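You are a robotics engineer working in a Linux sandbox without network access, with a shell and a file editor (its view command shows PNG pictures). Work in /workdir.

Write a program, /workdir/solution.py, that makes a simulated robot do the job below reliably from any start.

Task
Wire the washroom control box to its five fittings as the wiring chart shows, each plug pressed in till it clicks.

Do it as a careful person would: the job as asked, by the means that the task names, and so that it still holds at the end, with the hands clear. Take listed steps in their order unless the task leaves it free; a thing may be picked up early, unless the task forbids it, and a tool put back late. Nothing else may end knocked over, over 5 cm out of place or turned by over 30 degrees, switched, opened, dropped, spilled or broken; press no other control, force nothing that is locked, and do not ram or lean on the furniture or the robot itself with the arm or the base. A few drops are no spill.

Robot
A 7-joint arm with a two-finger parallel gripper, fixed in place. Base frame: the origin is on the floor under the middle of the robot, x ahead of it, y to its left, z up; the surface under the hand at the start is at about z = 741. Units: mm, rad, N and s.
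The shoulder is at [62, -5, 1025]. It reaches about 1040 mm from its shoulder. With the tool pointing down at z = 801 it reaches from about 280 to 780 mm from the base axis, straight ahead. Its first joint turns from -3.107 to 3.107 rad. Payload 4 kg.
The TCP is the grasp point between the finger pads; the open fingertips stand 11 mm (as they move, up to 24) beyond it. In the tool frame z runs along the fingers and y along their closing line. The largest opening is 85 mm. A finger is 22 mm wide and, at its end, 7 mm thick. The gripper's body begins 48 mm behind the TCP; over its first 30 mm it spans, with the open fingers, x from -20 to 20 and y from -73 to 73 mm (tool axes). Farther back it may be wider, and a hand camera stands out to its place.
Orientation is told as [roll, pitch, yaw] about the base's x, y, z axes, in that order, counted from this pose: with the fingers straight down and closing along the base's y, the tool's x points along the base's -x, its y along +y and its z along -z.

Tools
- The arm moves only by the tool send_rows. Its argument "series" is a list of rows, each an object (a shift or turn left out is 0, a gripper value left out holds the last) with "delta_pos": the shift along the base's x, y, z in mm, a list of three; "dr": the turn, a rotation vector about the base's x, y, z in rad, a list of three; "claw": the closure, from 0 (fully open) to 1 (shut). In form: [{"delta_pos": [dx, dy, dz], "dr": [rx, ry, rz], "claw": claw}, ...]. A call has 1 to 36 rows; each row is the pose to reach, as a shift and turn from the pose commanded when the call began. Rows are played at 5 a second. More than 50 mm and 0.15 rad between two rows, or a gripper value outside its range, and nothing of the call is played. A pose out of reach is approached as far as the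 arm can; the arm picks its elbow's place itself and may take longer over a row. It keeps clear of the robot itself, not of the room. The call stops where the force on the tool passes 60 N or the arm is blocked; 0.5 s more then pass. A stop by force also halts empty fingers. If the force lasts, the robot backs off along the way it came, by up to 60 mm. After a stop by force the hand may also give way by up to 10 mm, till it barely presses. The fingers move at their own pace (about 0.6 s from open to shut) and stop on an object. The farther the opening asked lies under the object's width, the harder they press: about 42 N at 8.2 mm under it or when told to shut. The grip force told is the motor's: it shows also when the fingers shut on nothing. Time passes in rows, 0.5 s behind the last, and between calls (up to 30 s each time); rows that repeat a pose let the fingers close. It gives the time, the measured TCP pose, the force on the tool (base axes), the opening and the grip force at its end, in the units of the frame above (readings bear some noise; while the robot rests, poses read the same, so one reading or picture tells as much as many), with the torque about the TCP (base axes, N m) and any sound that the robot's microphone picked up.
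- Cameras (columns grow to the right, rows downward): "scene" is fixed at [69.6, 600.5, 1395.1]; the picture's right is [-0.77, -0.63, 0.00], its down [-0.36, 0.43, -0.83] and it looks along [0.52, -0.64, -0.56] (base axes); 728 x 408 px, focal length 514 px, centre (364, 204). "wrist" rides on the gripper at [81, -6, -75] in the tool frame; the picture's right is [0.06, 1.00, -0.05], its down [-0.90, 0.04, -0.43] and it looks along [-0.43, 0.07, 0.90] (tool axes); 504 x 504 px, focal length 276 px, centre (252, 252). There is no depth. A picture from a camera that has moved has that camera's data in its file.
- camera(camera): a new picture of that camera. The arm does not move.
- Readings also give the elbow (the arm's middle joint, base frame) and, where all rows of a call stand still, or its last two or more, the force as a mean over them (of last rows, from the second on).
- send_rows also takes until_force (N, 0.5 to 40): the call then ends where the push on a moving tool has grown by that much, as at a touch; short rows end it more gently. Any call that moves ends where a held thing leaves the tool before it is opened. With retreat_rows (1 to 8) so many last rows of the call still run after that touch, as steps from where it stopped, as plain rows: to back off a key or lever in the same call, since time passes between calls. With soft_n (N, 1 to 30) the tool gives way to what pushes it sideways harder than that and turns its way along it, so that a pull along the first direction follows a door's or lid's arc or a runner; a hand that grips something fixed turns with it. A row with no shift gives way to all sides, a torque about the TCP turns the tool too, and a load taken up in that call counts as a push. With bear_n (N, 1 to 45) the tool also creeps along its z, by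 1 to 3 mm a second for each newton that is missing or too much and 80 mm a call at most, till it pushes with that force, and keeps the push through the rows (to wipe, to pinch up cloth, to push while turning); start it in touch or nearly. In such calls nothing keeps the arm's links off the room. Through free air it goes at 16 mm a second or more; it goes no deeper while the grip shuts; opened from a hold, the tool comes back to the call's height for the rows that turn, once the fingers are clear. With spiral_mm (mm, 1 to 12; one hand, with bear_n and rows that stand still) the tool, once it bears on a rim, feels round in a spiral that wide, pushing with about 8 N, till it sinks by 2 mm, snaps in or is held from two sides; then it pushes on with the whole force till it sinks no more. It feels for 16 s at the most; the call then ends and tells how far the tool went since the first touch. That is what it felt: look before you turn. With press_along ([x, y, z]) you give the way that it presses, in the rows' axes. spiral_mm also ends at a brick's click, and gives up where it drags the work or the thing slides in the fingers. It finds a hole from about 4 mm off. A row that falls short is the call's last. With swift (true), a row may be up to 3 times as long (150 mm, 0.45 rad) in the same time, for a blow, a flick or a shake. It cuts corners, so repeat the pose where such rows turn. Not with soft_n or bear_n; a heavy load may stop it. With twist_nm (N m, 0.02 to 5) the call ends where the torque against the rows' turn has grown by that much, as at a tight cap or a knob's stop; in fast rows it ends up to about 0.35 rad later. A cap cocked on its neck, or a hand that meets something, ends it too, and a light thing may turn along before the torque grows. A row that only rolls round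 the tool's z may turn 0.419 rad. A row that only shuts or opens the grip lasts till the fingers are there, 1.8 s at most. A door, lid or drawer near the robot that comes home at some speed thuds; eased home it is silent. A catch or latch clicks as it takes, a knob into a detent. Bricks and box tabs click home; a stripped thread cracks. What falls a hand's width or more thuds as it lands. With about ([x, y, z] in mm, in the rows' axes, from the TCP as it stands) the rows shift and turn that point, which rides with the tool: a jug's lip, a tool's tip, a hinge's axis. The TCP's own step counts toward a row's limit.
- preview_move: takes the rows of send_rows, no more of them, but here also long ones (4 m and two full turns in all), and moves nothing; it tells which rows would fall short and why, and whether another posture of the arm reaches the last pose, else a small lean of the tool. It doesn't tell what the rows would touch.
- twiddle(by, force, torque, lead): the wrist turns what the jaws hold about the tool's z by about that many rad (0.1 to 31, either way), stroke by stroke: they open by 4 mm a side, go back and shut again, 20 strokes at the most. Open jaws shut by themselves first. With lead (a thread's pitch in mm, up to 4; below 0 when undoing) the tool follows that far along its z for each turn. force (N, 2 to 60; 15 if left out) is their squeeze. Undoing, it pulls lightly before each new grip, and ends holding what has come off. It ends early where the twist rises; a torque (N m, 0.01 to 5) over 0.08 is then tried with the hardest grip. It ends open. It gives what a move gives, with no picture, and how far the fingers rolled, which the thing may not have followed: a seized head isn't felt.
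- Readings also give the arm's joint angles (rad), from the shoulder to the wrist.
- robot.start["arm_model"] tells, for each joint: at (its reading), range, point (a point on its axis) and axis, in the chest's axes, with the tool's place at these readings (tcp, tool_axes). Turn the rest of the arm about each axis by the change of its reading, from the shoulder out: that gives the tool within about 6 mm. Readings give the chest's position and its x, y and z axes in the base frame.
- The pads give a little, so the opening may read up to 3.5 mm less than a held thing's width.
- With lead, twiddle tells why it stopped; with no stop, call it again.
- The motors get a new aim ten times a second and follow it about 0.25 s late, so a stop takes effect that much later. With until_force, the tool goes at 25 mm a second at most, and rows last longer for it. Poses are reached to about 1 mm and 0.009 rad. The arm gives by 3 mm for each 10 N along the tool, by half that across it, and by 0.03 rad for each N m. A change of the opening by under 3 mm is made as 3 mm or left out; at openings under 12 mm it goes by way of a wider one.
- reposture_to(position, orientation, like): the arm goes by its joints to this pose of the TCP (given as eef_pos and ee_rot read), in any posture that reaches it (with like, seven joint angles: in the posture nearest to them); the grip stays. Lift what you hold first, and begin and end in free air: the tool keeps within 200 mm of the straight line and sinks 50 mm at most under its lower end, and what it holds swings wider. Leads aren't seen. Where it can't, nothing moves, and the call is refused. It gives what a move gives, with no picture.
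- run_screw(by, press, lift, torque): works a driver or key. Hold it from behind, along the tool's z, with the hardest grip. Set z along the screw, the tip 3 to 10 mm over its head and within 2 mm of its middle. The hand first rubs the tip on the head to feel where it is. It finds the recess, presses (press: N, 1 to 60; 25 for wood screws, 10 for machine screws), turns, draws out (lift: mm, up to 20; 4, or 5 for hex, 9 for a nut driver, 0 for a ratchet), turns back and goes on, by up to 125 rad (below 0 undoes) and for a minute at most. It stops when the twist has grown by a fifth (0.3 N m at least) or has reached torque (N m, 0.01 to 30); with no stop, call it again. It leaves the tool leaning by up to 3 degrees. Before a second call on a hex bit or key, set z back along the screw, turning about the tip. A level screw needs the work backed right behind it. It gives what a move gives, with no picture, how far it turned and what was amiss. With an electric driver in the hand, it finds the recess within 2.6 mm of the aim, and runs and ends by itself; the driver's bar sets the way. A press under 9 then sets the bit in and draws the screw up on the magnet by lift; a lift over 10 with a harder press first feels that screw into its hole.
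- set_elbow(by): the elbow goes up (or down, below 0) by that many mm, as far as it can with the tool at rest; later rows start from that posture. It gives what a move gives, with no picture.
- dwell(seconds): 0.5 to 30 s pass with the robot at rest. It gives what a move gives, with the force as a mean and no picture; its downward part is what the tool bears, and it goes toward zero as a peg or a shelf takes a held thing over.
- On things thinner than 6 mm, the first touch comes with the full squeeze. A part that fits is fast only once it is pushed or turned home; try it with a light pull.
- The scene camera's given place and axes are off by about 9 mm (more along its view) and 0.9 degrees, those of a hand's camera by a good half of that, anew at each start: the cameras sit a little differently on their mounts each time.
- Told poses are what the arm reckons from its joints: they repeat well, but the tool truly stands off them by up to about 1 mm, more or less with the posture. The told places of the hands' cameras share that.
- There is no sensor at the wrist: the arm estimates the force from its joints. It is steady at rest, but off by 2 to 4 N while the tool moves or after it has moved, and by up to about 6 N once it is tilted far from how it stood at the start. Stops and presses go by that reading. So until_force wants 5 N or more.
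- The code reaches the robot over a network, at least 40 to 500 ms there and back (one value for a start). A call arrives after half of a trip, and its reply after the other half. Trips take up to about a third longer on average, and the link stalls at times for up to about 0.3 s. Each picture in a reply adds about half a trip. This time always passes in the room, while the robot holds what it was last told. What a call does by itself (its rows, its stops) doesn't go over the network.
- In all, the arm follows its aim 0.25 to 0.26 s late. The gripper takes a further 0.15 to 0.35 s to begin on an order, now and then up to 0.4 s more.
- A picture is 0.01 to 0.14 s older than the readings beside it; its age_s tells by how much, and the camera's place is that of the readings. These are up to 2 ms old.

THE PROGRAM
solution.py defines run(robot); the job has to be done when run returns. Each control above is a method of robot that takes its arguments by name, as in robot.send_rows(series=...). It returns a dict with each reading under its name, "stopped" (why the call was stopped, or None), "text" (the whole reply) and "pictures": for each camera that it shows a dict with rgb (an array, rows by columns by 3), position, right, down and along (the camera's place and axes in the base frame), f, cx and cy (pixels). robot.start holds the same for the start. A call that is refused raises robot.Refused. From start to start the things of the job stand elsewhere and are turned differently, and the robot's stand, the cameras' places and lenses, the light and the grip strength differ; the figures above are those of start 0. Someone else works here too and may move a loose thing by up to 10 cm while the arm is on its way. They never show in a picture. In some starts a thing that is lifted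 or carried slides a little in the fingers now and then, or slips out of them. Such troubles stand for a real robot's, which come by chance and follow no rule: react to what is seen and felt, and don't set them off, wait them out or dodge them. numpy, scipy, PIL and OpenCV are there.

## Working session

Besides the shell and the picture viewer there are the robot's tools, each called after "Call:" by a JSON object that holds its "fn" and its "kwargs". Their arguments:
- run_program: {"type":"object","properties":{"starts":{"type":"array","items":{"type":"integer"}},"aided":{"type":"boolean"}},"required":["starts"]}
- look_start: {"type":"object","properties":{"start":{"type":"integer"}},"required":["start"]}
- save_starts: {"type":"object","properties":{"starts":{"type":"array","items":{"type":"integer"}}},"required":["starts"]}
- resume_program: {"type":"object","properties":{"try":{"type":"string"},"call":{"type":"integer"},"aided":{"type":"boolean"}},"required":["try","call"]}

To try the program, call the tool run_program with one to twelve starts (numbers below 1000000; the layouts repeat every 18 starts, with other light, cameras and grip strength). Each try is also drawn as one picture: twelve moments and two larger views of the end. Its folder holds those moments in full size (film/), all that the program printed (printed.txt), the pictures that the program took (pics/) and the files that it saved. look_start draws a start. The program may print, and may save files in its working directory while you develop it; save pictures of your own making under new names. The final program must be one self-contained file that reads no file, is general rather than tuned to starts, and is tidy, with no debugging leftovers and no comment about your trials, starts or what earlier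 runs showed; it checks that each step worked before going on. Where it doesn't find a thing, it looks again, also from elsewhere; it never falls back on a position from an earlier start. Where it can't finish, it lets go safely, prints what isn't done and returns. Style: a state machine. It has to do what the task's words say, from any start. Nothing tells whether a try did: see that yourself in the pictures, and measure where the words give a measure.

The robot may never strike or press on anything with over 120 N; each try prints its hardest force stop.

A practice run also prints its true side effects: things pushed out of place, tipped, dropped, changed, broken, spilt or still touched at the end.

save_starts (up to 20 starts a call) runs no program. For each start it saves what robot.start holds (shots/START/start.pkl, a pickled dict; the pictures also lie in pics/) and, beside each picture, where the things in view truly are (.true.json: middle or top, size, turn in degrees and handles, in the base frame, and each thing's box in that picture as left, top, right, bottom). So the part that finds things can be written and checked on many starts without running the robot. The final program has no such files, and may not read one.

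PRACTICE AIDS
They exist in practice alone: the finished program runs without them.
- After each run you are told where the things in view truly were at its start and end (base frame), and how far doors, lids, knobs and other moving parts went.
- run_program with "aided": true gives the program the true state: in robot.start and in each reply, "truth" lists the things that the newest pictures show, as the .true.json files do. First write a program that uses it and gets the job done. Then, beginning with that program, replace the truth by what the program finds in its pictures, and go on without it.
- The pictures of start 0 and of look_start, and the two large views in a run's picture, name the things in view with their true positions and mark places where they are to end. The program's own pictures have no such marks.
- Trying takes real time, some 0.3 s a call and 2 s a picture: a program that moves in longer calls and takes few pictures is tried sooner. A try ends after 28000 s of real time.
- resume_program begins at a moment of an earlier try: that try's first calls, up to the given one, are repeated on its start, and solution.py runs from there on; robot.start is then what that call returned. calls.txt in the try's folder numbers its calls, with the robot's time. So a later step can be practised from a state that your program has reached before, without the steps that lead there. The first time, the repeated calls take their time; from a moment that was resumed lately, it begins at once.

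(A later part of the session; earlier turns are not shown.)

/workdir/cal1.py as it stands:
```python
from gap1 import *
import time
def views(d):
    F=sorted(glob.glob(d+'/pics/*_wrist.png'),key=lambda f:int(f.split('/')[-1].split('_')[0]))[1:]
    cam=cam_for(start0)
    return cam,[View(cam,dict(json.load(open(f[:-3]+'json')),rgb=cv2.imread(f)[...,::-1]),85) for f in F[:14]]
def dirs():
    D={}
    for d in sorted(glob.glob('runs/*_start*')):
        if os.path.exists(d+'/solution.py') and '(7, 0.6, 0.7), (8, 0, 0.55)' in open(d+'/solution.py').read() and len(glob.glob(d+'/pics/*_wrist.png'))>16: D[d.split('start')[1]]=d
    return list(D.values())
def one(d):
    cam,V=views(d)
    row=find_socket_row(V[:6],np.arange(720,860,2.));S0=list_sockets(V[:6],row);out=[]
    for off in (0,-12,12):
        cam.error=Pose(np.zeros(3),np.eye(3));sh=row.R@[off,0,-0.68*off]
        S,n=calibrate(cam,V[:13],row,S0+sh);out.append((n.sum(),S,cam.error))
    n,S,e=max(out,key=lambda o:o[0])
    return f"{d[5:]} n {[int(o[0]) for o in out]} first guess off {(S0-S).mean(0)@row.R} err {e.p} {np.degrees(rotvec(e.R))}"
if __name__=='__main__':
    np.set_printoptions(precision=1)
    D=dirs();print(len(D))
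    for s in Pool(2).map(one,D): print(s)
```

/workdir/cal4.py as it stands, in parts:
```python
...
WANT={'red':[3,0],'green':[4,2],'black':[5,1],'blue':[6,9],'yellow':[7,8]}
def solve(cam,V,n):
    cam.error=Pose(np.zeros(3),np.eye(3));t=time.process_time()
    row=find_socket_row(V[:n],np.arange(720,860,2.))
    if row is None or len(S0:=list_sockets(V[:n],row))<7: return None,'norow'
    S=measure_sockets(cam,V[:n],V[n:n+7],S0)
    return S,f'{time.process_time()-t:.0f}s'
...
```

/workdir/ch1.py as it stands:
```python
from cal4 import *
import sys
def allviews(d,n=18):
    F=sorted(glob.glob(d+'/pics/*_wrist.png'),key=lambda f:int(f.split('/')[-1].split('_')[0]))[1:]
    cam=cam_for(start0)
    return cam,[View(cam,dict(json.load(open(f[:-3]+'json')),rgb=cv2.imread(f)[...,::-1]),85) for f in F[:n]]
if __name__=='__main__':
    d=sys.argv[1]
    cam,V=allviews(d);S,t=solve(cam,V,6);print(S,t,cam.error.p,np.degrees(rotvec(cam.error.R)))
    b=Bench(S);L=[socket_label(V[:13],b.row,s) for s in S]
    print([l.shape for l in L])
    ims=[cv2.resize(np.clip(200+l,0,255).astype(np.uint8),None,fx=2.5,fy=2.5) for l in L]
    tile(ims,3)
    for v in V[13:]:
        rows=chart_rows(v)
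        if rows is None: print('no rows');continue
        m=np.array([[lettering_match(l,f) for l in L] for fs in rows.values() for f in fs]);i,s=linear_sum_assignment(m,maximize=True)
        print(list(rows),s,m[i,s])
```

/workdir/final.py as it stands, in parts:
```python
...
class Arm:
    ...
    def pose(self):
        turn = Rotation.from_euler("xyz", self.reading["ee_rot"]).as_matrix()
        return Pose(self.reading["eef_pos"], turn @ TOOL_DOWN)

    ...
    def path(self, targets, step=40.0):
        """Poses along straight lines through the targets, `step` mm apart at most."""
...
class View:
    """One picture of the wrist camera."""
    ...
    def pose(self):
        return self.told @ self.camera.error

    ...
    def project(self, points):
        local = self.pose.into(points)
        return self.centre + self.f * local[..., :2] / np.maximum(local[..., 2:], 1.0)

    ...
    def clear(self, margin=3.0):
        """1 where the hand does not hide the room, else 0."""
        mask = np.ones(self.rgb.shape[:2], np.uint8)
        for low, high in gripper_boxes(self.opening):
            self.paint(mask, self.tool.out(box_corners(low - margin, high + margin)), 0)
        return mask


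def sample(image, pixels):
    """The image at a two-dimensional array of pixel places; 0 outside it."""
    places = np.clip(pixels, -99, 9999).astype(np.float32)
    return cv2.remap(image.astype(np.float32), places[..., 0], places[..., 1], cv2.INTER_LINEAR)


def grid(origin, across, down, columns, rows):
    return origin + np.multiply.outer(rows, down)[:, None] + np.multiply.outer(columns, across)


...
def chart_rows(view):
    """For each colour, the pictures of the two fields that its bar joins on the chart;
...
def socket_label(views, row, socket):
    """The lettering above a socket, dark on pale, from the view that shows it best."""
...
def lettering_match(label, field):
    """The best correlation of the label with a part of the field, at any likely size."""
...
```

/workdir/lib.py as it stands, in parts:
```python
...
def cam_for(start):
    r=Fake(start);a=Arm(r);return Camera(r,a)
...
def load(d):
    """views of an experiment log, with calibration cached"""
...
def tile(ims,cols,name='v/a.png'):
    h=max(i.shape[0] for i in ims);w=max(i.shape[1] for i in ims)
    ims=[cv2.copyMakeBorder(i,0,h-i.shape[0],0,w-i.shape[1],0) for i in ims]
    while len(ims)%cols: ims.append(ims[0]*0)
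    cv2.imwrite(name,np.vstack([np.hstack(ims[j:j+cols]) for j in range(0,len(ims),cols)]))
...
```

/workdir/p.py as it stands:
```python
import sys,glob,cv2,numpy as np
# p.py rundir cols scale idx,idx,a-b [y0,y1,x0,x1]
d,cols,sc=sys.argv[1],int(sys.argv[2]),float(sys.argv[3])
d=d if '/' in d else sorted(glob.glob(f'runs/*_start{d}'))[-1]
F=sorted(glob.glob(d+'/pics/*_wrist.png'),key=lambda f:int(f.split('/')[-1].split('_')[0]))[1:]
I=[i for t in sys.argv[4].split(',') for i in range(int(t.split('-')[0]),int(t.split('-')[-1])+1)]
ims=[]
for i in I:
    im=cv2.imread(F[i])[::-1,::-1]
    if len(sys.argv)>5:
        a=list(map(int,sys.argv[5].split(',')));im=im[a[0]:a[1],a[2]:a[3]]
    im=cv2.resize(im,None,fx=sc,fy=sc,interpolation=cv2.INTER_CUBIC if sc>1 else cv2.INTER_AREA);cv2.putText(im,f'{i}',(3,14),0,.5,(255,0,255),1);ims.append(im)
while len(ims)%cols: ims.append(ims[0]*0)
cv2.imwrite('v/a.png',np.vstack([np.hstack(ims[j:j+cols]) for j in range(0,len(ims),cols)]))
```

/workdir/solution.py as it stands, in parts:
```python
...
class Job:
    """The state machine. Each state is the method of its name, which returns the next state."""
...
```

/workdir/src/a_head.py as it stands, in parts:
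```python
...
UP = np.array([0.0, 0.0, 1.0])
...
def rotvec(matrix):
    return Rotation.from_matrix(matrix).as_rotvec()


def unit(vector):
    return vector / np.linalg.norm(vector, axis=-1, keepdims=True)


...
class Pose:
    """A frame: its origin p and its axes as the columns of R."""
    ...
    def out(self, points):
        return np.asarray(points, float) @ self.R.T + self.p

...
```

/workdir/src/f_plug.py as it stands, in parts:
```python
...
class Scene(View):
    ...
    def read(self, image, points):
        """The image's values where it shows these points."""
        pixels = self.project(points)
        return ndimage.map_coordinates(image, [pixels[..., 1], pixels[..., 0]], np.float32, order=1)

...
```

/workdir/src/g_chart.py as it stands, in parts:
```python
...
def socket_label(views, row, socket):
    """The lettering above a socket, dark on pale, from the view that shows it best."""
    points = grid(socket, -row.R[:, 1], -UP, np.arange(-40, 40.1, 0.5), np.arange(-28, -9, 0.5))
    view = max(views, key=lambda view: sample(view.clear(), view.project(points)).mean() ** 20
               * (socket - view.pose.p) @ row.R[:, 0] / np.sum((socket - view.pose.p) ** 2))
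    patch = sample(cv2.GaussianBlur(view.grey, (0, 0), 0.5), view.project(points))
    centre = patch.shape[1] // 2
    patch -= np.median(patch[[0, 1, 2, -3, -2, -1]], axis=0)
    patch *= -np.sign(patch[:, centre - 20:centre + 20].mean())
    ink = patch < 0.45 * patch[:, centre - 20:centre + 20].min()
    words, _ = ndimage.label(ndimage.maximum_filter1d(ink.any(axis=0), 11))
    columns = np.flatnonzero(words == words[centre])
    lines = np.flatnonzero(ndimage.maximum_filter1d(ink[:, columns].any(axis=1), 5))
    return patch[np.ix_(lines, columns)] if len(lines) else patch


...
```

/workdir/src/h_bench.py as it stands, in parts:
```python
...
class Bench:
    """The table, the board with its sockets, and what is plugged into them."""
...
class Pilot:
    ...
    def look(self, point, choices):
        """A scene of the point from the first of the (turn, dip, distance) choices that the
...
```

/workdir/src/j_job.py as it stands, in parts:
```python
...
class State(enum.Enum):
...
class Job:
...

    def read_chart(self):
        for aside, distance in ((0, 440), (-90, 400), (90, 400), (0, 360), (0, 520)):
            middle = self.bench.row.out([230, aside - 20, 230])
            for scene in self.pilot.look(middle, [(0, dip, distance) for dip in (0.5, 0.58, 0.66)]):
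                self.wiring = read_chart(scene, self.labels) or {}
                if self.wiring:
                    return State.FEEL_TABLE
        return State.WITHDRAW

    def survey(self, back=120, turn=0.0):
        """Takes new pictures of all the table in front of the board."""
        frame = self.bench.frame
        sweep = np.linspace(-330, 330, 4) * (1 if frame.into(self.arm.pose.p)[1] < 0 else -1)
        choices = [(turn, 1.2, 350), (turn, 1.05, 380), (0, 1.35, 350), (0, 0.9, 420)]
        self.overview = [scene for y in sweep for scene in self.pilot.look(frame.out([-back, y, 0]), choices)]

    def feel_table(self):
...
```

```bash
cd /workdir && cat src/b_arm.py; grep -n "def look" -A22 src/*.py; grep -n "class Scene" -A40 src/*.py | head -70; cat runs/034_start600021/pics/003_wrist.json; cat runs/034_start600021/printed.txt
```

```text
# ---------------------------------------------------------------- the arm

class Kinematics:
    """The arm's model. It works with the elbow swung out and the wrist flipped, where
    no joint comes near its end while the hand camera is on the robot's side."""

    POSTURE = np.array([0.6, 1.0, 1.1, 1.6, 1.9, -1.0, 0.8])

    def __init__(self, start):
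        model = start["arm_model"]
        self.chest = Pose(start["chest position"], np.transpose(start["chest axes"]))
        self.at = np.array(model["at"])
        self.points = np.array(model["point"])
        self.axes = unit(np.array(model["axis"]))
        self.tool = Pose(model["tcp"], np.transpose(model["tool_axes"]))
        self.low, self.high = np.transpose(model["range"]) + [[0.12], [-0.12]]

    def forward(self, joints):
        """The tool's pose and its Jacobian."""
        frame, points, axes = self.chest, [], []
        for point, axis, angle in zip(self.points, self.axes, joints - self.at):
            points.append(frame.out(point))
            axes.append(frame.R @ axis)
            turn = rot(axis * angle)
            frame = frame @ Pose(point - turn @ point, turn)
        tool = frame @ self.tool
        return tool, np.hstack([np.cross(axes, tool.p - np.array(points)), axes]).T

    def solve(self, target, elbow):
        """Joint angles for the pose with the third joint at `elbow`, or None out of reach."""
        joints = self.POSTURE.copy()
        bearing = np.arctan2(target.p[1], target.p[0])
        yaw = np.arctan2(-target.R[0, 1], target.R[1, 1])
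        joints[0] += bearing
        joints[2] = elbow
        joints[6] = np.clip(joints[6] + yaw - bearing, -2.8, 2.8)
        free, weights = [0, 1, 3, 4, 5, 6], np.repeat([1.0, 300.0], 3)
        for _ in range(40):
            tool, jacobian = self.forward(joints)
            error = weights * np.r_[target.p - tool.p, rotvec(target.R @ tool.R.T)]
            if np.linalg.norm(error) < 0.3:
                return joints
            part = weights[:, None] * jacobian[:, free]
            step = np.linalg.solve(part.T @ part + 25 * np.eye(6), part.T @ error)
            joints[free] += step * min(1.0, 0.4 / np.abs(step).max())
            joints = np.clip(joints, self.low, self.high)
        return None


class Arm:
    """Moves the tool and keeps the latest readings."""

    def __init__(self, robot):
        self.robot = robot
        self.kinematics = Kinematics(robot.start)
        self.reading = robot.start
        self.aim = self.pose    # the pose last commanded
        self.sounds = ""

    @property
    def pose(self):
        turn = Rotation.from_euler("xyz", self.reading["ee_rot"]).as_matrix()
        return Pose(self.reading["eef_pos"], turn @ TOOL_DOWN)

    @property
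    def force(self):
        return np.array(self.reading["ft_force"], float)

    @property
    def opening(self):
        return self.reading["gripper_width"]

    @property
    def joints(self):
        return np.array(self.reading["joint angles"], float)

    def take(self, reading):
        self.reading = reading
        self.sounds += reading.get("heard") or ""

    def heard(self, sound):
        """Tells if there was such a sound since it was last asked for."""
        found, self.sounds = sound in self.sounds, self.sounds.replace(sound, "")
        return found

    def joints_for(self, target):
        for elbow in (1.1, 1.4, 0.8, 1.7):
            if (joints := self.kinematics.solve(target, elbow)) is not None:
                return joints
        return None

    def play(self, poses, opening=None, **options):
        """Plays one row for each pose. Returns why the arm stopped early, or None."""
        for first in range(0, len(poses), 36):
            part = poses[first:first + 36]
            rows = [{"delta_pos": (pose.p - self.aim.p).tolist(),
                     "dr": rotvec(pose.R @ self.aim.R.T).tolist()} for pose in part]
            if opening is not None:
                for row in rows:
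                    row["claw"] = float(np.clip(1 - opening / 85.0, 0, 1))
            self.take(self.robot.send_rows(series=rows, **options))
            stopped = self.reading["stopped"]
            if not stopped and np.linalg.norm(self.pose.p - part[-1].p) > 15:
                stopped = "fell short"
            self.aim = self.pose if stopped or "bear_n" in options else part[-1]
            if stopped:
                return stopped
        return None

    def path(self, targets, step=40.0):
        """Poses along straight lines through the targets, `step` mm apart at most."""
        poses, last = [], self.aim
        for target in targets:
            shift, turn = target.p - last.p, rotvec(target.R @ last.R.T)
            count = int(max(np.linalg.norm(shift) / step, np.linalg.norm(turn) / 0.13)) + 1
            poses += [Pose(last.p + shift * k, rot(turn * k) @ last.R)
                      for k in np.arange(1, count + 1) / count]
            last = target
        return poses

    def move(self, *targets, step=40.0, rest=0, opening=None, **options):
        poses = self.path(targets, step)
        return self.play(poses + poses[-1:] * rest, opening, **options)

    def grip(self, opening):
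        self.move(self.aim, opening=opening, rest=1)

    def swing(self, target):
        """Goes to a pose in free air and ends in the working posture. Tells if it got there."""
        joints = self.joints_for(target)
        if joints is None:
            return False
        angles = Rotation.from_matrix(target.R @ TOOL_DOWN).as_euler("xyz")
        try:
            self.take(self.robot.reposture_to(
                position=target.p.tolist(), orientation=angles.tolist(), like=joints.tolist()))
        except self.robot.Refused:
            return False
        self.aim = self.pose if self.reading["stopped"] else target
        return not self.reading["stopped"]

    def regain_posture(self):
        """Swings the elbow out again if it has drifted in the course of the rows."""
        joints = self.joints_for(self.aim)
        if joints is not None and abs(joints[2] - self.joints[2]) > 0.4:
            self.swing(self.aim)

src/h_bench.py:102:    def look(self, point, choices):
src/h_bench.py-103-        """A scene of the point from the first of the (turn, dip, distance) choices that the
src/h_bench.py-104-        arm can take, in a list that is empty if it can take none."""
src/h_bench.py-105-        self.open_wide()
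src/h_bench.py-106-        for turn, dip, distance in choices:
src/h_bench.py-107-            target = self.camera.aimed(point, self.bench.yaw + turn, dip, distance)
src/h_bench.py-108-            if self.allows(target, 85, 18) and self.travel(target):
src/h_bench.py-109-                return [Scene(self.camera.shoot(), self.bench.frame)]
src/h_bench.py-110-        return []
src/h_bench.py-111-
--
src/j_job.py:431:    def look_at_socket(self, dips=(1.15, 1.05, 0.95)):
src/j_job.py-432-        return self.pilot.look(self.bench.mouth(self.socket).out([-13, 0, 0]), [(0, dip, 220) for dip in dips])
src/j_job.py-433-
src/j_job.py-434-    def release(self):
src/j_job.py-435-        """Presses the clicked plug fully home, lets go, draws the fingers out and notes how the plug sits."""
src/j_job.py-436-        arm, axis = self.arm, self.bench.row.R[:, 0]
src/j_job.py-437-        if arm.force @ axis > -12:
src/j_job.py-438-            self.push(15)
src/j_job.py-439-        self.ease_off()
src/j_job.py-440-        self.pressed_at[self.socket] = arm.pose
src/j_job.py-441-        arm.grip(2 * self.bench.half + 9)
src/j_job.py-442-        NOTE('opened', arm.force, self.bench.row.into(arm.pose.p))
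src/j_job.py-443-        arm.move(arm.aim.shifted(70 * UP - 16 * axis), step=20)
src/j_job.py-444-        self.bench.seated.add(self.socket)
src/j_job.py-445-        self.misses, self.since_click = [], 0
src/j_job.py-446-        for scene in self.look_at_socket():
src/j_job.py-447-            self.stood_out[self.socket] = standing_out(self.plug.colour, self.bench.mouth(self.socket), scene)
src/j_job.py-448-        return self.start_over()
src/j_job.py-449-
src/j_job.py-450-    def lay_down(self):
src/j_job.py-451-        """Lays the held plug on bare table, pointing at the board, to take it anew from there."""
src/j_job.py-452-        arm, bench = self.arm, self.bench
src/j_job.py-453-        if arm.opening < 1:
src/f_plug.py:20:class Scene(View):
src/f_plug.py-21-    """A view in which the leads are told from the table. `bench` is the frame on the
src/f_plug.py-22-    table under the sockets."""
src/f_plug.py-23-
src/f_plug.py-24-    def __init__(self, view, bench, margin=2.0):
src/f_plug.py-25-        vars(self).update(vars(view))
src/f_plug.py-26-        self.open = self.clear(margin)
src/f_plug.py-27-        pixels = np.stack(np.meshgrid(*map(np.arange, self.open.shape[::-1])), axis=-1)
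src/f_plug.py-28-        ahead = bench.into(self.on_level(pixels, bench.p[2]))[..., 0]
src/f_plug.py-29-        table = (ahead < -20) & (ahead > -420) & (self.open > 0)
src/f_plug.py-30-        rgb = cv2.GaussianBlur(self.rgb.astype(np.float32), (0, 0), 0.5) + 1
src/f_plug.py-31-        usual = np.median(rgb[table if table.sum() > 500 else self.open > 0], axis=0)
src/f_plug.py-32-        low, high = (rgb / usual).min(axis=2), (rgb / usual).max(axis=2)
src/f_plug.py-33-        bare = (table & (low > 0.6) & (low > 0.82 * high)).astype(np.float32)[..., None]
src/f_plug.py-34-        ground = ((cv2.blur(rgb * bare, (61, 61)) + 0.01 * usual)
src/f_plug.py-35-                  / (cv2.blur(bare, (61, 61))[..., None] + 0.01))
src/f_plug.py-36-        self.strength = colour_strengths(rgb / ground)
src/f_plug.py-37-
src/f_plug.py-38-    def read(self, image, points):
src/f_plug.py-39-        """The image's values where it shows these points."""
src/f_plug.py-40-        pixels = self.project(points)
src/f_plug.py-41-        return ndimage.map_coordinates(image, [pixels[..., 1], pixels[..., 0]], np.float32, order=1)
src/f_plug.py-42-
src/f_plug.py-43-    def shows(self, points):
src/f_plug.py-44-        return self.read(self.open, points) > 0.99
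src/f_plug.py-45-
src/f_plug.py-46-    def has(self, colour, points):
src/f_plug.py-47-        """How surely (0 to 1) the picture has the colour at these points."""
src/f_plug.py-48-        return np.clip(2.5 * self.read(self.strength[colour], points) - 0.75, 0, 1)
src/f_plug.py-49-
src/f_plug.py-50-
src/f_plug.py-51-class Plug:
src/f_plug.py-52-    """A plug: x runs from its middle toward its pin. Its measures are in half widths."""
src/f_plug.py-53-
src/f_plug.py-54-    BODY, PIN, ROUNDING = np.array([1.82, 1.0, 1.0]), 3.2, 0.3
src/f_plug.py-55-
src/f_plug.py-56-    def __init__(self, colour, pose, half=7.4):
src/f_plug.py-57-        self.colour, self.pose, self.half = colour, pose, half
src/f_plug.py-58-
src/f_plug.py-59-    def at(self, pose):
src/f_plug.py-60-        return Plug(self.colour, pose, self.half)
{"position": [481.6, -141.4, 1115.0], "right": [-0.075, 0.9969, -0.0202], "down": [0.8086, 0.0727, 0.5839], "along": [0.5836, 0.0275, -0.8115], "f": 269.5, "cx": 252.0, "cy": 252.0, "age_s": 0.038}Not done: the chart could not be made out, so nothing is wired.
```

```bash
cd /workdir && cat > ch2.py <<'E'
from ch1 import *
d='runs/034_start600021'
st=pickle.load(open('shots/600021/start.pkl','rb'))
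print(st['gripper_width'],st['pictures']['wrist']['position'],st['pictures']['wrist']['f'],st['pictures']['wrist']['right'])
F=sorted(glob.glob(d+'/pics/*_wrist.png'),key=lambda f:int(f.split('/')[-1].split('_')[0]))
print(np.abs(cv2.imread(F[0])[...,::-1].astype(int)-st['pictures']['wrist']['rgb']).max())
F=F[1:]
cam=cam_for(st);print(cam.mount.p,cam_for(start0).mount.p)
V=[View(cam,dict(json.load(open(f[:-3]+'json')),rgb=cv2.imread(f)[...,::-1]),st['gripper_width']) for f in F]
S,t=solve(cam,V,6);print(S,t,cam.error.p,np.degrees(rotvec(cam.error.R)))
b=Bench(S);L=[socket_label(V[:13],b.row,s) for s in S]
print([l.shape for l in L])
ims=[cv2.resize(np.clip(200+l,0,255).astype(np.uint8),None,fx=2.5,fy=2.5) for l in L]
tile(ims,3)
for v in V[13:]:
    rows=chart_rows(v)
    if rows is None: print('no rows');continue
    m=np.array([[lettering_match(l,f) for l in L] for fs in rows.values() for f in fs]);i,s=linear_sum_assignment(m,maximize=True)
    print(list(rows),s,m[i,s])
E
python3 ch2.py
```

```text
85.1 [ 371.  -113.4 1192.3] 269.5 [-0.08  1.   -0.01]
0
[ 75.46  -4.1  -77.45] [ 76.65   5.85 -74.44]
[[ 739.1   436.88  794.32]
 [ 735.06  336.87  794.27]
 [ 730.95  237.88  794.11]
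 [ 727.44  152.24  794.04]
 [ 725.96  117.06  794.05]
 [ 724.63   81.9   794.02]
 [ 723.15   46.71  794.03]
 [ 721.71   11.55  794.03]
 [ 718.23  -73.04  793.99]
 [ 714.23 -176.06  793.73]] 8s [-1.37 -1.32 -3.75] [-0.42  0.45  0.39]
[(27, 129), (25, 115), (24, 127), (25, 24), (24, 24), (23, 24), (24, 25), (24, 24), (24, 90), (24, 66)]
['red', 'green', 'blue', 'yellow', 'black'] [3 0 4 2 6 9 7 8 5 1] [0.98 0.61 0.98 0.93 0.98 0.94 0.98 0.96 0.97 0.93]
['red', 'green', 'blue', 'yellow', 'black'] [3 0 4 2 6 9 7 8 5 1] [0.98 0.6  0.98 0.94 0.98 0.91 0.98 0.95 0.98 0.92]
['red', 'green', 'blue', 'yellow', 'black'] [3 0 4 2 6 9 7 8 5 1] [0.98 0.61 0.97 0.95 0.97 0.92 0.97 0.94 0.96 0.93]
['red', 'green', 'blue', 'yellow', 'black'] [3 0 4 2 6 9 7 8 5 1] [0.97 0.59 0.96 0.94 0.96 0.9  0.98 0.94 0.94 0.91]
['red', 'green', 'blue', 'yellow', 'black'] [3 0 4 2 6 9 7 8 5 1] [0.98 0.63 0.98 0.93 0.98 0.92 0.98 0.97 0.98 0.9 ]
```

View /workdir/v/a.png

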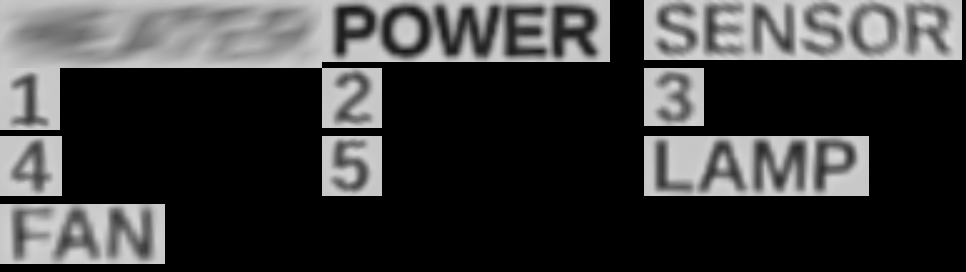

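```bash
cd /workdir && cat >> ch2.py <<'E'
row=b.row;socket=S[0]
points = grid(socket, -row.R[:, 1], -UP, np.arange(-40, 40.1, 0.5), np.arange(-28, -9, 0.5))
ims=[]
for k,view in enumerate(V[:13]):
    c=sample(view.clear(), view.project(points)).mean()
    q=c**20*(socket - view.pose.p) @ row.R[:, 0] / np.sum((socket - view.pose.p) ** 2)
    print(k,round(float(c),3),round(q*1000,2),unit(socket-view.pose.p)@row.R)
    im=cv2.resize(np.clip(sample(view.grey,view.project(points)),0,255).astype(np.uint8),None,fx=2,fy=2);cv2.putText(im,str(k),(2,12),0,.5,255);ims.append(im)
tile(ims,3,'v/b.png')
E
python3 ch2.py | tail -13
```

```text
0 0.0 0.0 [ 0.33  0.83 -0.45]
1 0.0 0.0 [ 0.36  0.9  -0.24]
2 0.0 0.0 [ 0.47  0.83 -0.3 ]
3 0.852 0.06 [ 0.61  0.69 -0.38]
4 0.545 0.0 [ 0.78  0.4  -0.48]
5 0.795 0.01 [ 0.57  0.38 -0.73]
6 0.85 0.12 [ 0.78  0.43 -0.46]
7 0.105 0.0 [ 0.64  0.44 -0.62]
8 0.0 0.0 [ 0.56  0.77 -0.31]
9 0.0 0.0 [ 0.38  0.85 -0.37]
10 0.961 0.28 [ 0.32  0.93 -0.19]
11 0.0 0.0 [ 0.25  0.94 -0.26]
12 0.0 0.0 [ 0.35  0.91 -0.21]
```

View /workdir/v/b.png

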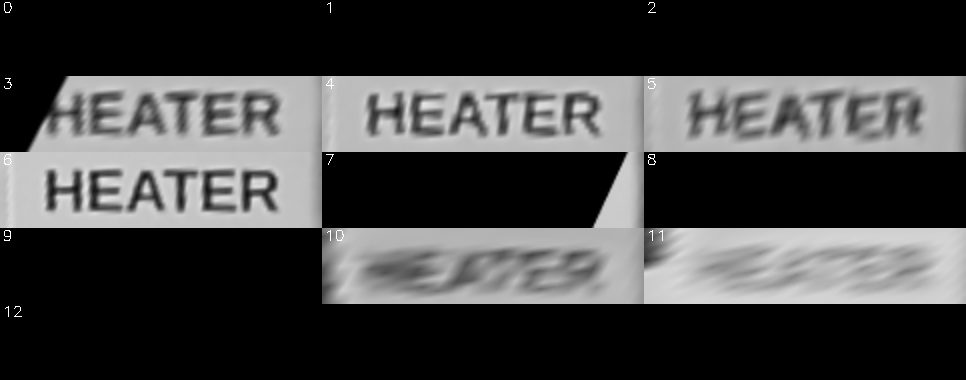

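Call:
{"fn": "save_starts", "kwargs": {"starts": [611110,622217,633324,644413,655520,666627,677716,688823,700110,715843,731576,747309,763024,778757,794490,810223,825956,904603]}}

```text
shots/611110: start.pkl, pics/000_scene.true.json, pics/000_wrist.true.json
shots/622217: start.pkl, pics/000_scene.true.json, pics/000_wrist.true.json
shots/633324: start.pkl, pics/000_scene.true.json, pics/000_wrist.true.json
shots/644413: start.pkl, pics/000_scene.true.json, pics/000_wrist.true.json
shots/655520: start.pkl, pics/000_scene.true.json, pics/000_wrist.true.json
shots/666627: start.pkl, pics/000_scene.true.json, pics/000_wrist.true.json
shots/677716: start.pkl, pics/000_scene.true.json, pics/000_wrist.true.json
shots/688823: start.pkl, pics/000_scene.true.json, pics/000_wrist.true.json
shots/700110: start.pkl, pics/000_scene.true.json, pics/000_wrist.true.json
shots/715843: start.pkl, pics/000_scene.true.json, pics/000_wrist.true.json
shots/731576: start.pkl, pics/000_scene.true.json, pics/000_wrist.true.json
shots/747309: start.pkl, pics/000_scene.true.json, pics/000_wrist.true.json
shots/763024: start.pkl, pics/000_scene.true.json, pics/000_wrist.true.json
shots/778757: start.pkl, pics/000_scene.true.json, pics/000_wrist.true.json
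shots/794490: start.pkl, pics/000_scene.true.json, pics/000_wrist.true.json
shots/810223: start.pkl, pics/000_scene.true.json, pics/000_wrist.true.json
shots/825956: start.pkl, pics/000_scene.true.json, pics/000_wrist.true.json
shots/904603: start.pkl, pics/000_scene.true.json, pics/000_wrist.true.json
```

```bash
cd /workdir && cat src/h_bench.py | sed -n 1,101p; python3 - <<'E'
from cal1 import *
D=dirs();print(len(D),[d.split('start')[1] for d in D if not os.path.exists(d+'/log.pkl') and not os.path.exists('shots/'+d.split('start')[1])])
E
```

```text
# ---------------------------------------------------------------- moving about the bench

@functools.lru_cache(maxsize=None)
def hand_points(opening):
    """Points all over the gripper, its camera and the wrist, in the tool frame."""
    boxes = [*gripper_boxes(opening), ((60, -34, -110), (115, 28, -62)),
             ((-62, -30, -120), (-40, 30, -80)), ((-42, -42, -260), (42, 42, -110))]
    return np.array([point for low, high in boxes for point in itertools.product(
        *(np.linspace(a, b, 2 + int((b - a) / 14)) for a, b in zip(low, high)))])


class Bench:
    """The table, the board with its sockets, and what is plugged into them."""

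    def __init__(self, sockets):
        self.sockets = sockets
        self.row = row_frame(sockets)
        self.yaw = rotvec(self.row.R)[2]
        self.table = self.row.p[2] - 48.0   # until it has been felt
        self.half = 7.4                     # a plug's half width, until one has been gripped
        self.length = None                  # of a lead, once it has been measured
        self.seated = set()

    @property
    def frame(self):
        return Pose([*self.row.p[:2], self.table], self.row.R)

    def mouth(self, socket):
        return Pose(self.sockets[socket], self.row.R)

    def entering(self, socket, depth, slope=0.0):
        """The pose of a plug whose tip is that deep in the socket."""
        return (self.mouth(socket) @ Pose([depth, 0, 0], rot([0, -slope, 0]))
                @ Pose([-Plug.PIN * self.half, 0, 0], np.eye(3)))

    def home(self, socket):
        return self.entering(socket, (Plug.PIN - Plug.BODY[0]) * self.half)

    def clearance(self, tool, opening):
        """How far the hand keeps from the board, the chart behind it and the seated plugs."""
        local = self.frame.into(self.sockets)
        right, left, level = local[:, 1].min(), local[:, 1].max(), local[:, 2].mean()
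        boxes = [((-15, right - 75, 0), (130, left + 75, 14)),
                 ((0, right - 50, 0), (130, left + 50, level + 42)),
                 ((14, right - 40, 0), (130, left + 40, level + 100)),
                 ((130, right, 0), (400, left, 400))]
        boxes += [(local[k] - [40, 8, 8], local[k] + [0, 8, 8]) for k in self.seated]
        low, high = np.transpose(boxes, (1, 0, 2))
        points = self.frame.into(tool.out(hand_points(round(opening))))[:, None]
        return np.linalg.norm(points - np.clip(points, low, high), axis=2).min()


class Pilot:
    """Takes the empty hand from place to place, over the board and the leads."""

    def __init__(self, arm, camera, bench):
        self.arm, self.camera, self.bench = arm, camera, bench

    def allows(self, tool, opening, margin=5.0):
        return self.bench.clearance(tool, opening) > margin and self.arm.joints_for(tool) is not None

    def raised(self, tool, height):
        """The pose lifted to that height over the table, and drawn back a little."""
        rise = max(self.bench.table + height - tool.p[2], 0.0)
        return tool.shifted(rise * (UP - 0.2 * unit(tool.p * [1, 1, 0])))

    def swing_is_free(self, target):
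        joints = self.arm.joints_for(target)
        if joints is None:
            return False
        way = [self.arm.kinematics.forward(q)[0] for q in np.linspace(self.arm.joints, joints, 16)]
        return all(tool.p[2] > self.bench.table + 85
                   and self.bench.clearance(tool, self.arm.opening) > 12 for tool in way)

    def travel(self, target):
        """Tells if the hand got there."""
        for height in (105, 150, 200, 270, 300):
            start, end = self.raised(self.arm.aim, height), self.raised(target, min(height, 270))
            if start.p[2] > self.arm.aim.p[2]:
                self.arm.move(start, step=25)
            if height == 300:
                self.stand_back()
            if self.swing_is_free(end) and self.arm.swing(end):
                return end.p[2] == target.p[2] or not self.arm.move(target, step=20, rest=1)
        return False

    def stand_back(self):
        """Takes the working posture high over the table and well away from the board."""
        place = self.bench.frame.out([-230, 0, 300])
        self.arm.move(self.raised(self.arm.aim, 220), Pose(place, self.arm.aim.R), step=25)
        self.arm.swing(Pose(place, tool_axes(self.bench.yaw, 0.1)))

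    def open_wide(self):
        if self.arm.opening < 80:
            for height in (105, 150, 200):
                if self.bench.clearance(self.raised(self.arm.aim, height), 85) > 12:
                    break
            self.arm.move(self.raised(self.arm.aim, height), step=25)
            self.arm.grip(85)

63 ['600012', '622208', '633315', '644404', '666618', '677707', '841689', '857422', '873155', '888888', '920336', '936069', '951802', '967535']
```

Call:
{"fn": "save_starts", "kwargs": {"starts": [600012,622208,633315,644404,666618,677707,841689,857422,873155,888888,920336,936069,951802,967535]}}

```text
shots/600012: start.pkl, pics/000_scene.true.json, pics/000_wrist.true.json
shots/622208: start.pkl, pics/000_scene.true.json, pics/000_wrist.true.json
shots/633315: start.pkl, pics/000_scene.true.json, pics/000_wrist.true.json
shots/644404: start.pkl, pics/000_scene.true.json, pics/000_wrist.true.json
shots/666618: start.pkl, pics/000_scene.true.json, pics/000_wrist.true.json
shots/677707: start.pkl, pics/000_scene.true.json, pics/000_wrist.true.json
shots/841689: start.pkl, pics/000_scene.true.json, pics/000_wrist.true.json
shots/857422: start.pkl, pics/000_scene.true.json, pics/000_wrist.true.json
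shots/873155: start.pkl, pics/000_scene.true.json, pics/000_wrist.true.json
shots/888888: start.pkl, pics/000_scene.true.json, pics/000_wrist.true.json
shots/920336: start.pkl, pics/000_scene.true.json, pics/000_wrist.true.json
shots/936069: start.pkl, pics/000_scene.true.json, pics/000_wrist.true.json
shots/951802: start.pkl, pics/000_scene.true.json, pics/000_wrist.true.json
shots/967535: start.pkl, pics/000_scene.true.json, pics/000_wrist.true.json
```

```bash
cd /workdir && cat > ch3.py <<'E'
from ch1 import *
def dirs2():
    D={d.split('start')[1]:d for d in dirs()}
    for d in sorted(glob.glob('runs/03[3-9]_start*')): D[d.split('start')[1]]=d
    return list(D.values())
def true_views(d):
    s=d.split('start')[1]
    st=pickle.load(open(f'shots/{s}/start.pkl','rb')) if os.path.exists(f'shots/{s}/start.pkl') else pickle.load(open(d+'/log.pkl','rb'))[0]
    F=sorted(glob.glob(d+'/pics/*_wrist.png'),key=lambda f:int(f.split('/')[-1].split('_')[0]))[1:]
    cam=cam_for(st);n=6 if d[5:8]>='022' else 5
    V=[View(cam,dict(json.load(open(f[:-3]+'json')),rgb=cv2.imread(f)[...,::-1]),85.1) for f in F[:n+8]]
    c=f'cache_cal/{d[5:]}.pkl'
    if not os.path.exists(c):
        S,t=solve(cam,V,n);pickle.dump((S,cam.error.p,cam.error.R),open(c,'wb'))
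    S,p,R=pickle.load(open(c,'rb'));cam.error=Pose(p,R)
    return cam,V[:n+7],V[n+7],S
def one(d):
    cam,V,C,S=true_views(d)
    if S is None: return d+' FAIL'
    b=Bench(S);L=[socket_label(V,b.row,s) for s in S];rows=chart_rows(C)
    if not rows: return d+' norows'
    m=np.array([[lettering_match(l,f) for l in L] for fs in rows.values() for f in fs]);i,s=linear_sum_assignment(m,maximize=True)
    return f"{d.split('start')[1]} {m[i,s].min():.2f}@{s[m[i,s].argmin()]}"+('' if dict(zip(rows,s.reshape(-1,2).tolist()))==WANT else ' WRONG')
if __name__=='__main__':
    os.makedirs('cache_cal',exist_ok=True)
    print('; '.join(Pool(2).map(one,dirs2())))
E
sleep 5; timeout 570 python3 ch3.py
```

```text
2 0.91@1; 5 0.93@2; 9 0.78@0; 1 0.90@1; 10 0.89@2; 13 0.90@1; 14 0.92@1; 3 0.86@2; 7 0.90@2; 19 0.94@2; 21 0.92@1; 23 0.94@0; 25 0.91@2; 26 0.92@2; 31 0.89@1; 32 0.92@2; 35 0.91@1; 20 0.90@1; 22 0.90@1; 24 0.89@2; 27 0.90@1; 28 0.94@0; 30 0.91@1; 33 0.89@1; 34 0.91@1; 54 0.91@1; 56 0.91@1; 83 0.91@3; 45 0.91@1; 46 0.90@1; 74 0.91@0; 41 0.90@1; 42 0.92@0; runs/021_start44 norows; 51 0.91@1; 52 0.90@0; 63 0.91@1; 64 0.92@2; 92 0.88@1; 37 0.92@1; 39 0.90@2; 40 0.93@1; 49 0.90@1; 50 0.94@1; 48 0.92@1; 600012 0.90@1; 611101 0.92@1; 622208 0.91@0; 633315 0.90@0; 644404 0.90@0; 655511 0.92@1; 666618 0.90@2; 677707 0.91@1; 688814 0.92@1; 841689 0.91@1; 857422 0.90@2; 873155 0.91@1; 888888 0.92@0; 904603 0.91@1; 920336 0.90@1; 936069 0.94@1; 951802 0.89@2; 967535 0.93@0; 700110 0.92@2; 715843 0.91@1; 731576 0.92@2; 747309 0.93@2; 763024 0.92@2; 778757 0.91@1; 794490 0.92@2; 810223 0.90@2; 825956 0.91@1; 600021 0.61@0; 611110 0.91@2; 622217 0.92@1; 633324 0.92@2; 644413 0.92@1; 655520 0.92@2; 666627 0.89@1; 677716 0.92@1; 688823 0.91@2
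```

```bash
cd /workdir && cat ed.py && python3 - <<'E'
from ed import *
import re
p='src/g_chart.py';s=open(p).read()
old=s[s.index('    view = max(views, key=lambda view: sample(view.clear(), view.project(points))'):s.index('    patch = sample(cv2.GaussianBlur(view.grey')]
new='''
    def merit(view):
        sight = socket - view.pose.p
        unhidden = sample(view.clear(0.0), view.project(points)).mean()
        return unhidden ** 20 * (unit(sight) @ row.R[:, 0]) ** 3 / np.linalg.norm(sight)

    view = max(views, key=merit)
'''
open(p,'w').write(s.replace(old,new))
p='src/j_job.py';s=open(p).read()
old=s[s.index('    def read_chart(self):'):s.index('    def survey(self')]
new='''    def read_chart(self):
        """Matches the chart to the sockets' labels. While a doubt is left, it looks at both anew."""
        row = self.bench.row
        for again, (aside, distance) in enumerate(((0, 440), (-90, 400), (90, 400), (0, 360), (0, 520))):
            for k, socket in enumerate(self.bench.sockets if again else ()):
                choices = [(turn, dip, 0.6 * distance) for turn in (aside / 450, 0) for dip in (0.55, 0.7)]
                if scenes := self.pilot.look(socket + 20 * UP, choices):
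                    self.labels[k] = socket_label(scenes, row, socket)
            middle = row.out([230, aside - 20, 230])
            for scene in self.pilot.look(middle, [(0, dip, distance) for dip in (0.5, 0.58, 0.66)]):
                self.wiring = read_chart(scene, self.labels) or {}
                if self.wiring:
                    return State.FEEL_TABLE
        return State.WITHDRAW

'''
open(p,'w').write(s.replace(old,new))
E
timeout 570 python3 ch3.py; cat build.sh; cat dev.py | head -60
```

```text
def sub(f,*pairs):
    s=open(f).read()
    for a,b in pairs:
        assert s.count(a)==1,(f,a,s.count(a))
        s=s.replace(a,b)
    open(f,'w').write(s)
def between(f,a,b,new):
    s=open(f).read();i=s.index(a);j=s.index(b,i+1) if b else len(s);open(f,'w').write(s[:i]+new+s[j:])
2 0.91@5; 5 0.93@2; 9 0.90@1; 1 0.90@1; 10 0.89@2; 13 0.90@1; 14 0.92@1; 3 0.86@2; 7 0.90@2; 19 0.94@2; 21 0.92@1; 23 0.94@0; 25 0.91@2; 26 0.92@2; 31 0.89@1; 32 0.92@2; 35 0.91@1; 20 0.90@1; 22 0.90@1; 24 0.90@2; 27 0.90@1; 28 0.94@0; 30 0.91@1; 33 0.89@1; 34 0.91@1; 54 0.90@2; 56 0.87@5; 83 0.91@3; 45 0.91@1; 46 0.90@1; 74 0.91@0; 41 0.90@1; 42 0.92@0; runs/021_start44 norows; 51 0.91@1; 52 0.90@0; 63 0.91@1; 64 0.92@2; 92 0.88@1; 37 0.92@1; 39 0.90@2; 40 0.91@0; 49 0.90@1; 50 0.93@0; 48 0.92@1; 600012 0.90@1; 611101 0.92@1; 622208 0.91@0; 633315 0.90@0; 644404 0.90@0; 655511 0.92@1; 666618 0.90@2; 677707 0.91@1; 688814 0.92@1; 841689 0.91@1; 857422 0.92@2; 873155 0.91@1; 888888 0.91@0; 904603 0.91@1; 920336 0.90@1; 936069 0.94@1; 951802 0.89@2; 967535 0.93@0; 700110 0.92@2; 715843 0.91@1; 731576 0.92@2; 747309 0.93@2; 763024 0.92@2; 778757 0.91@1; 794490 0.92@2; 810223 0.91@2; 825956 0.91@1; 600021 0.93@1; 611110 0.91@2; 622217 0.92@1; 633324 0.90@5; 644413 0.92@1; 655520 0.92@2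; 666627 0.89@1; 677716 0.92@1; 688823 0.91@2
cat src/*.py | grep -v "NOTE(" | python3 -c "
import re,sys
s=re.sub(r'\n+(# -{60,})',r'\n\n\n\1',sys.stdin.read());sys.stdout.write(s.rstrip()+'\n')" > solution.py


# ================= development wrapper
import pickle,traceback,time
def run(robot):
    np.set_printoptions(precision=1,suppress=True,linewidth=200)
    out=open('out.txt','w');log=[];st={'tag':'','truth':None}
    def P(*a): print(*a,file=out,flush=True)
    globals()['NOTE']=lambda *a: P('     :',*a)
    class R:
        start=robot.start;Refused=robot.Refused
        def camera(s,**k):
            r=robot.camera(**k)
            if k['camera']!='wrist': return r
            p=r['pictures']['wrist'];st['truth']=r.get('truth')
            log.append((st['tag'],p,dict({k:v for k,v in job.arm.reading.items() if k not in('pictures','arm_model','text')},truth=r.get('truth'))));return r
        def note(s,r,n,k):
            k={a:b for a,b in k.items() if a in('until_force','bear_n')}
            if r['stopped'] or r.get('heard') or 'bear_n' in k or k.get('until_force')==38:
                P('     .',n,k,'t',r['time_s'],'F',np.array(r['ft_force']),'open',r['gripper_width'],r.get('heard'),(r['stopped'] or '')[11:42],((job.arm.__class__.pose.fget(type('A',(),{'reading':r}))@job.held).out([Plug.PIN*job.bench.half,0,0])-job.bench.sockets[job.socket])@job.bench.row.R if st['tag'] in('insert','release') else '')
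            return r
        def send_rows(s,**k): return s.note(robot.send_rows(**k),'rows',k)
        def reposture_to(s,**k):
            try: return s.note(robot.reposture_to(**k),'swing',k)
            except robot.Refused as e: P('     . refused',str(e)[:30],job.arm.joints,np.array(k['like']));raise
    job=Job(R())
    def show(p): return f'{job.bench.frame.into(p.pose.p)} yaw {np.degrees(p.yaw):.0f} slope {np.degrees(p.slope):.1f} roll {np.degrees(p.roll):.0f}'
    def true(p):
        T=[t for t in st['truth'] or () if t['name']==p.colour+' plug']
        if not T: return ''
        t=min(T,key=lambda t:np.linalg.norm(t['centre']-p.pose.p));return f"| true-est {p.pose.into(t['centre'])} yaw {t['yaw']+90} slope {t['tilt']-90}"
    def wrapstate(name):
        f=getattr(job,name)
        def g():
            st['tag']=name;n0=len(log);t0=time.process_time();x=''
            try: nxt=f()
            except Exception: P(traceback.format_exc());raise
            if name=='find_sockets' and job.bench: x=f'{job.bench.sockets[0]} {job.bench.sockets[-1]} {job.camera.error.p}'
            if name=='read_chart': x=job.wiring
            if name=='feel_table': x=f'{job.bench.table:.1f} {job.bench.row.p[2]-job.bench.table:.1f}'
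            if nxt is State.INSPECT: x=f'{job.plug.colour}->{job.socket} {show(job.plug)}'
            if nxt is State.PICK: g_=job.grasp;x=f'{show(job.plug)} {true(job.plug)} GRASP {g_.for_socket} open {g_.opening:.0f} at {job.plug.pose.into(g_.tool.out([0,0,25]))} lean {np.arccos(-g_.tool.R[2,2]*.9999):.2f} turn {wrap(np.arctan2(-g_.tool.R[0,1],g_.tool.R[1,1])-job.plug.yaw):.1f}'
            if name=='pick': x=f'open {job.arm.opening} {true(job.plug)}'
            if name=='carry' and len(log)>n0: x=true(job.plug.at(job.arm.pose@job.held))
            P(f"{job.arm.reading['time_s']:.0f}s #{n0}-{len(log)} cpu {time.process_time()-t0:.0f} {name}>{nxt.name}",x);return nxt
        setattr(job,name,g)
    for s in State:
        if s is not State.DONE: wrapstate(s.name.lower())
    try: job.run()
    except Exception: P(traceback.format_exc());print('CRASH')
    P('END',job.bench and sorted(job.bench.seated),dict(job.tries))
    if job.bench: pickle.dump((job.bench.sockets,job.camera.error.p,job.camera.error.R),open('cal.pkl','wb'));pickle.dump((job.bench.table,job.bench.half),open('table.pkl','wb'))
    pickle.dump((robot.start,[(t,{k:v for k,v in p.items() if k!='rgb'},r) for t,p,r in log]),open('log.pkl','wb'))
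```

```bash
cd /workdir && head -5 runs/021_start44/out.txt | cut -c1-220; python3 p.py 44 3 0.7 11-13
cat > exp11.py <<'E'


# ================= fault injection: every chart reading is doubted, so all label re-looks are run
def run(robot):
    np.set_printoptions(precision=2,suppress=True,linewidth=200)
    globals()['NOTE']=lambda *a: None
    def doubting(view,labels):
        rows=chart_rows(view)
        if rows is None: print('no rows');return None
        m=np.array([[lettering_match(l,f) for l in labels] for fs in rows.values() for f in fs]);i,s=linear_sum_assignment(m,maximize=True)
        print(s,m[i,s],'new labels',sum(a is not b for a,b in zip(labels,last)));last[:]=labels
    last=[]
    globals()['read_chart']=doubting
    Job(robot).run()
E
cat src/*.py exp11.py > solution.py
```

```text
75s #0-17 cpu 4 find_sockets>READ_CHART [667.2 378.1 795.2] [ 720.6 -232.6  794.8] [ -1.5   2.3 -16.9]
86s #17-19 cpu 3 read_chart>FEEL_TABLE {'red': [3, 0], 'green': [4, 2], 'blue': [6, 9], 'yellow': [7, 8], 'black': [5, 1]}
     . rows {'until_force': 6} t 115.7 F [1.7 1.6 1.7] open 14.9 None row 24: the force on the tool c 
116s #19-23 cpu 0 feel_table>CHOOSE 745.0 50.1
116s #23-23 cpu 3 choose>INSPECT yellow->7 [ -66.7 -207.9    8.6] yaw 7 slope 1.9 roll 9
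```

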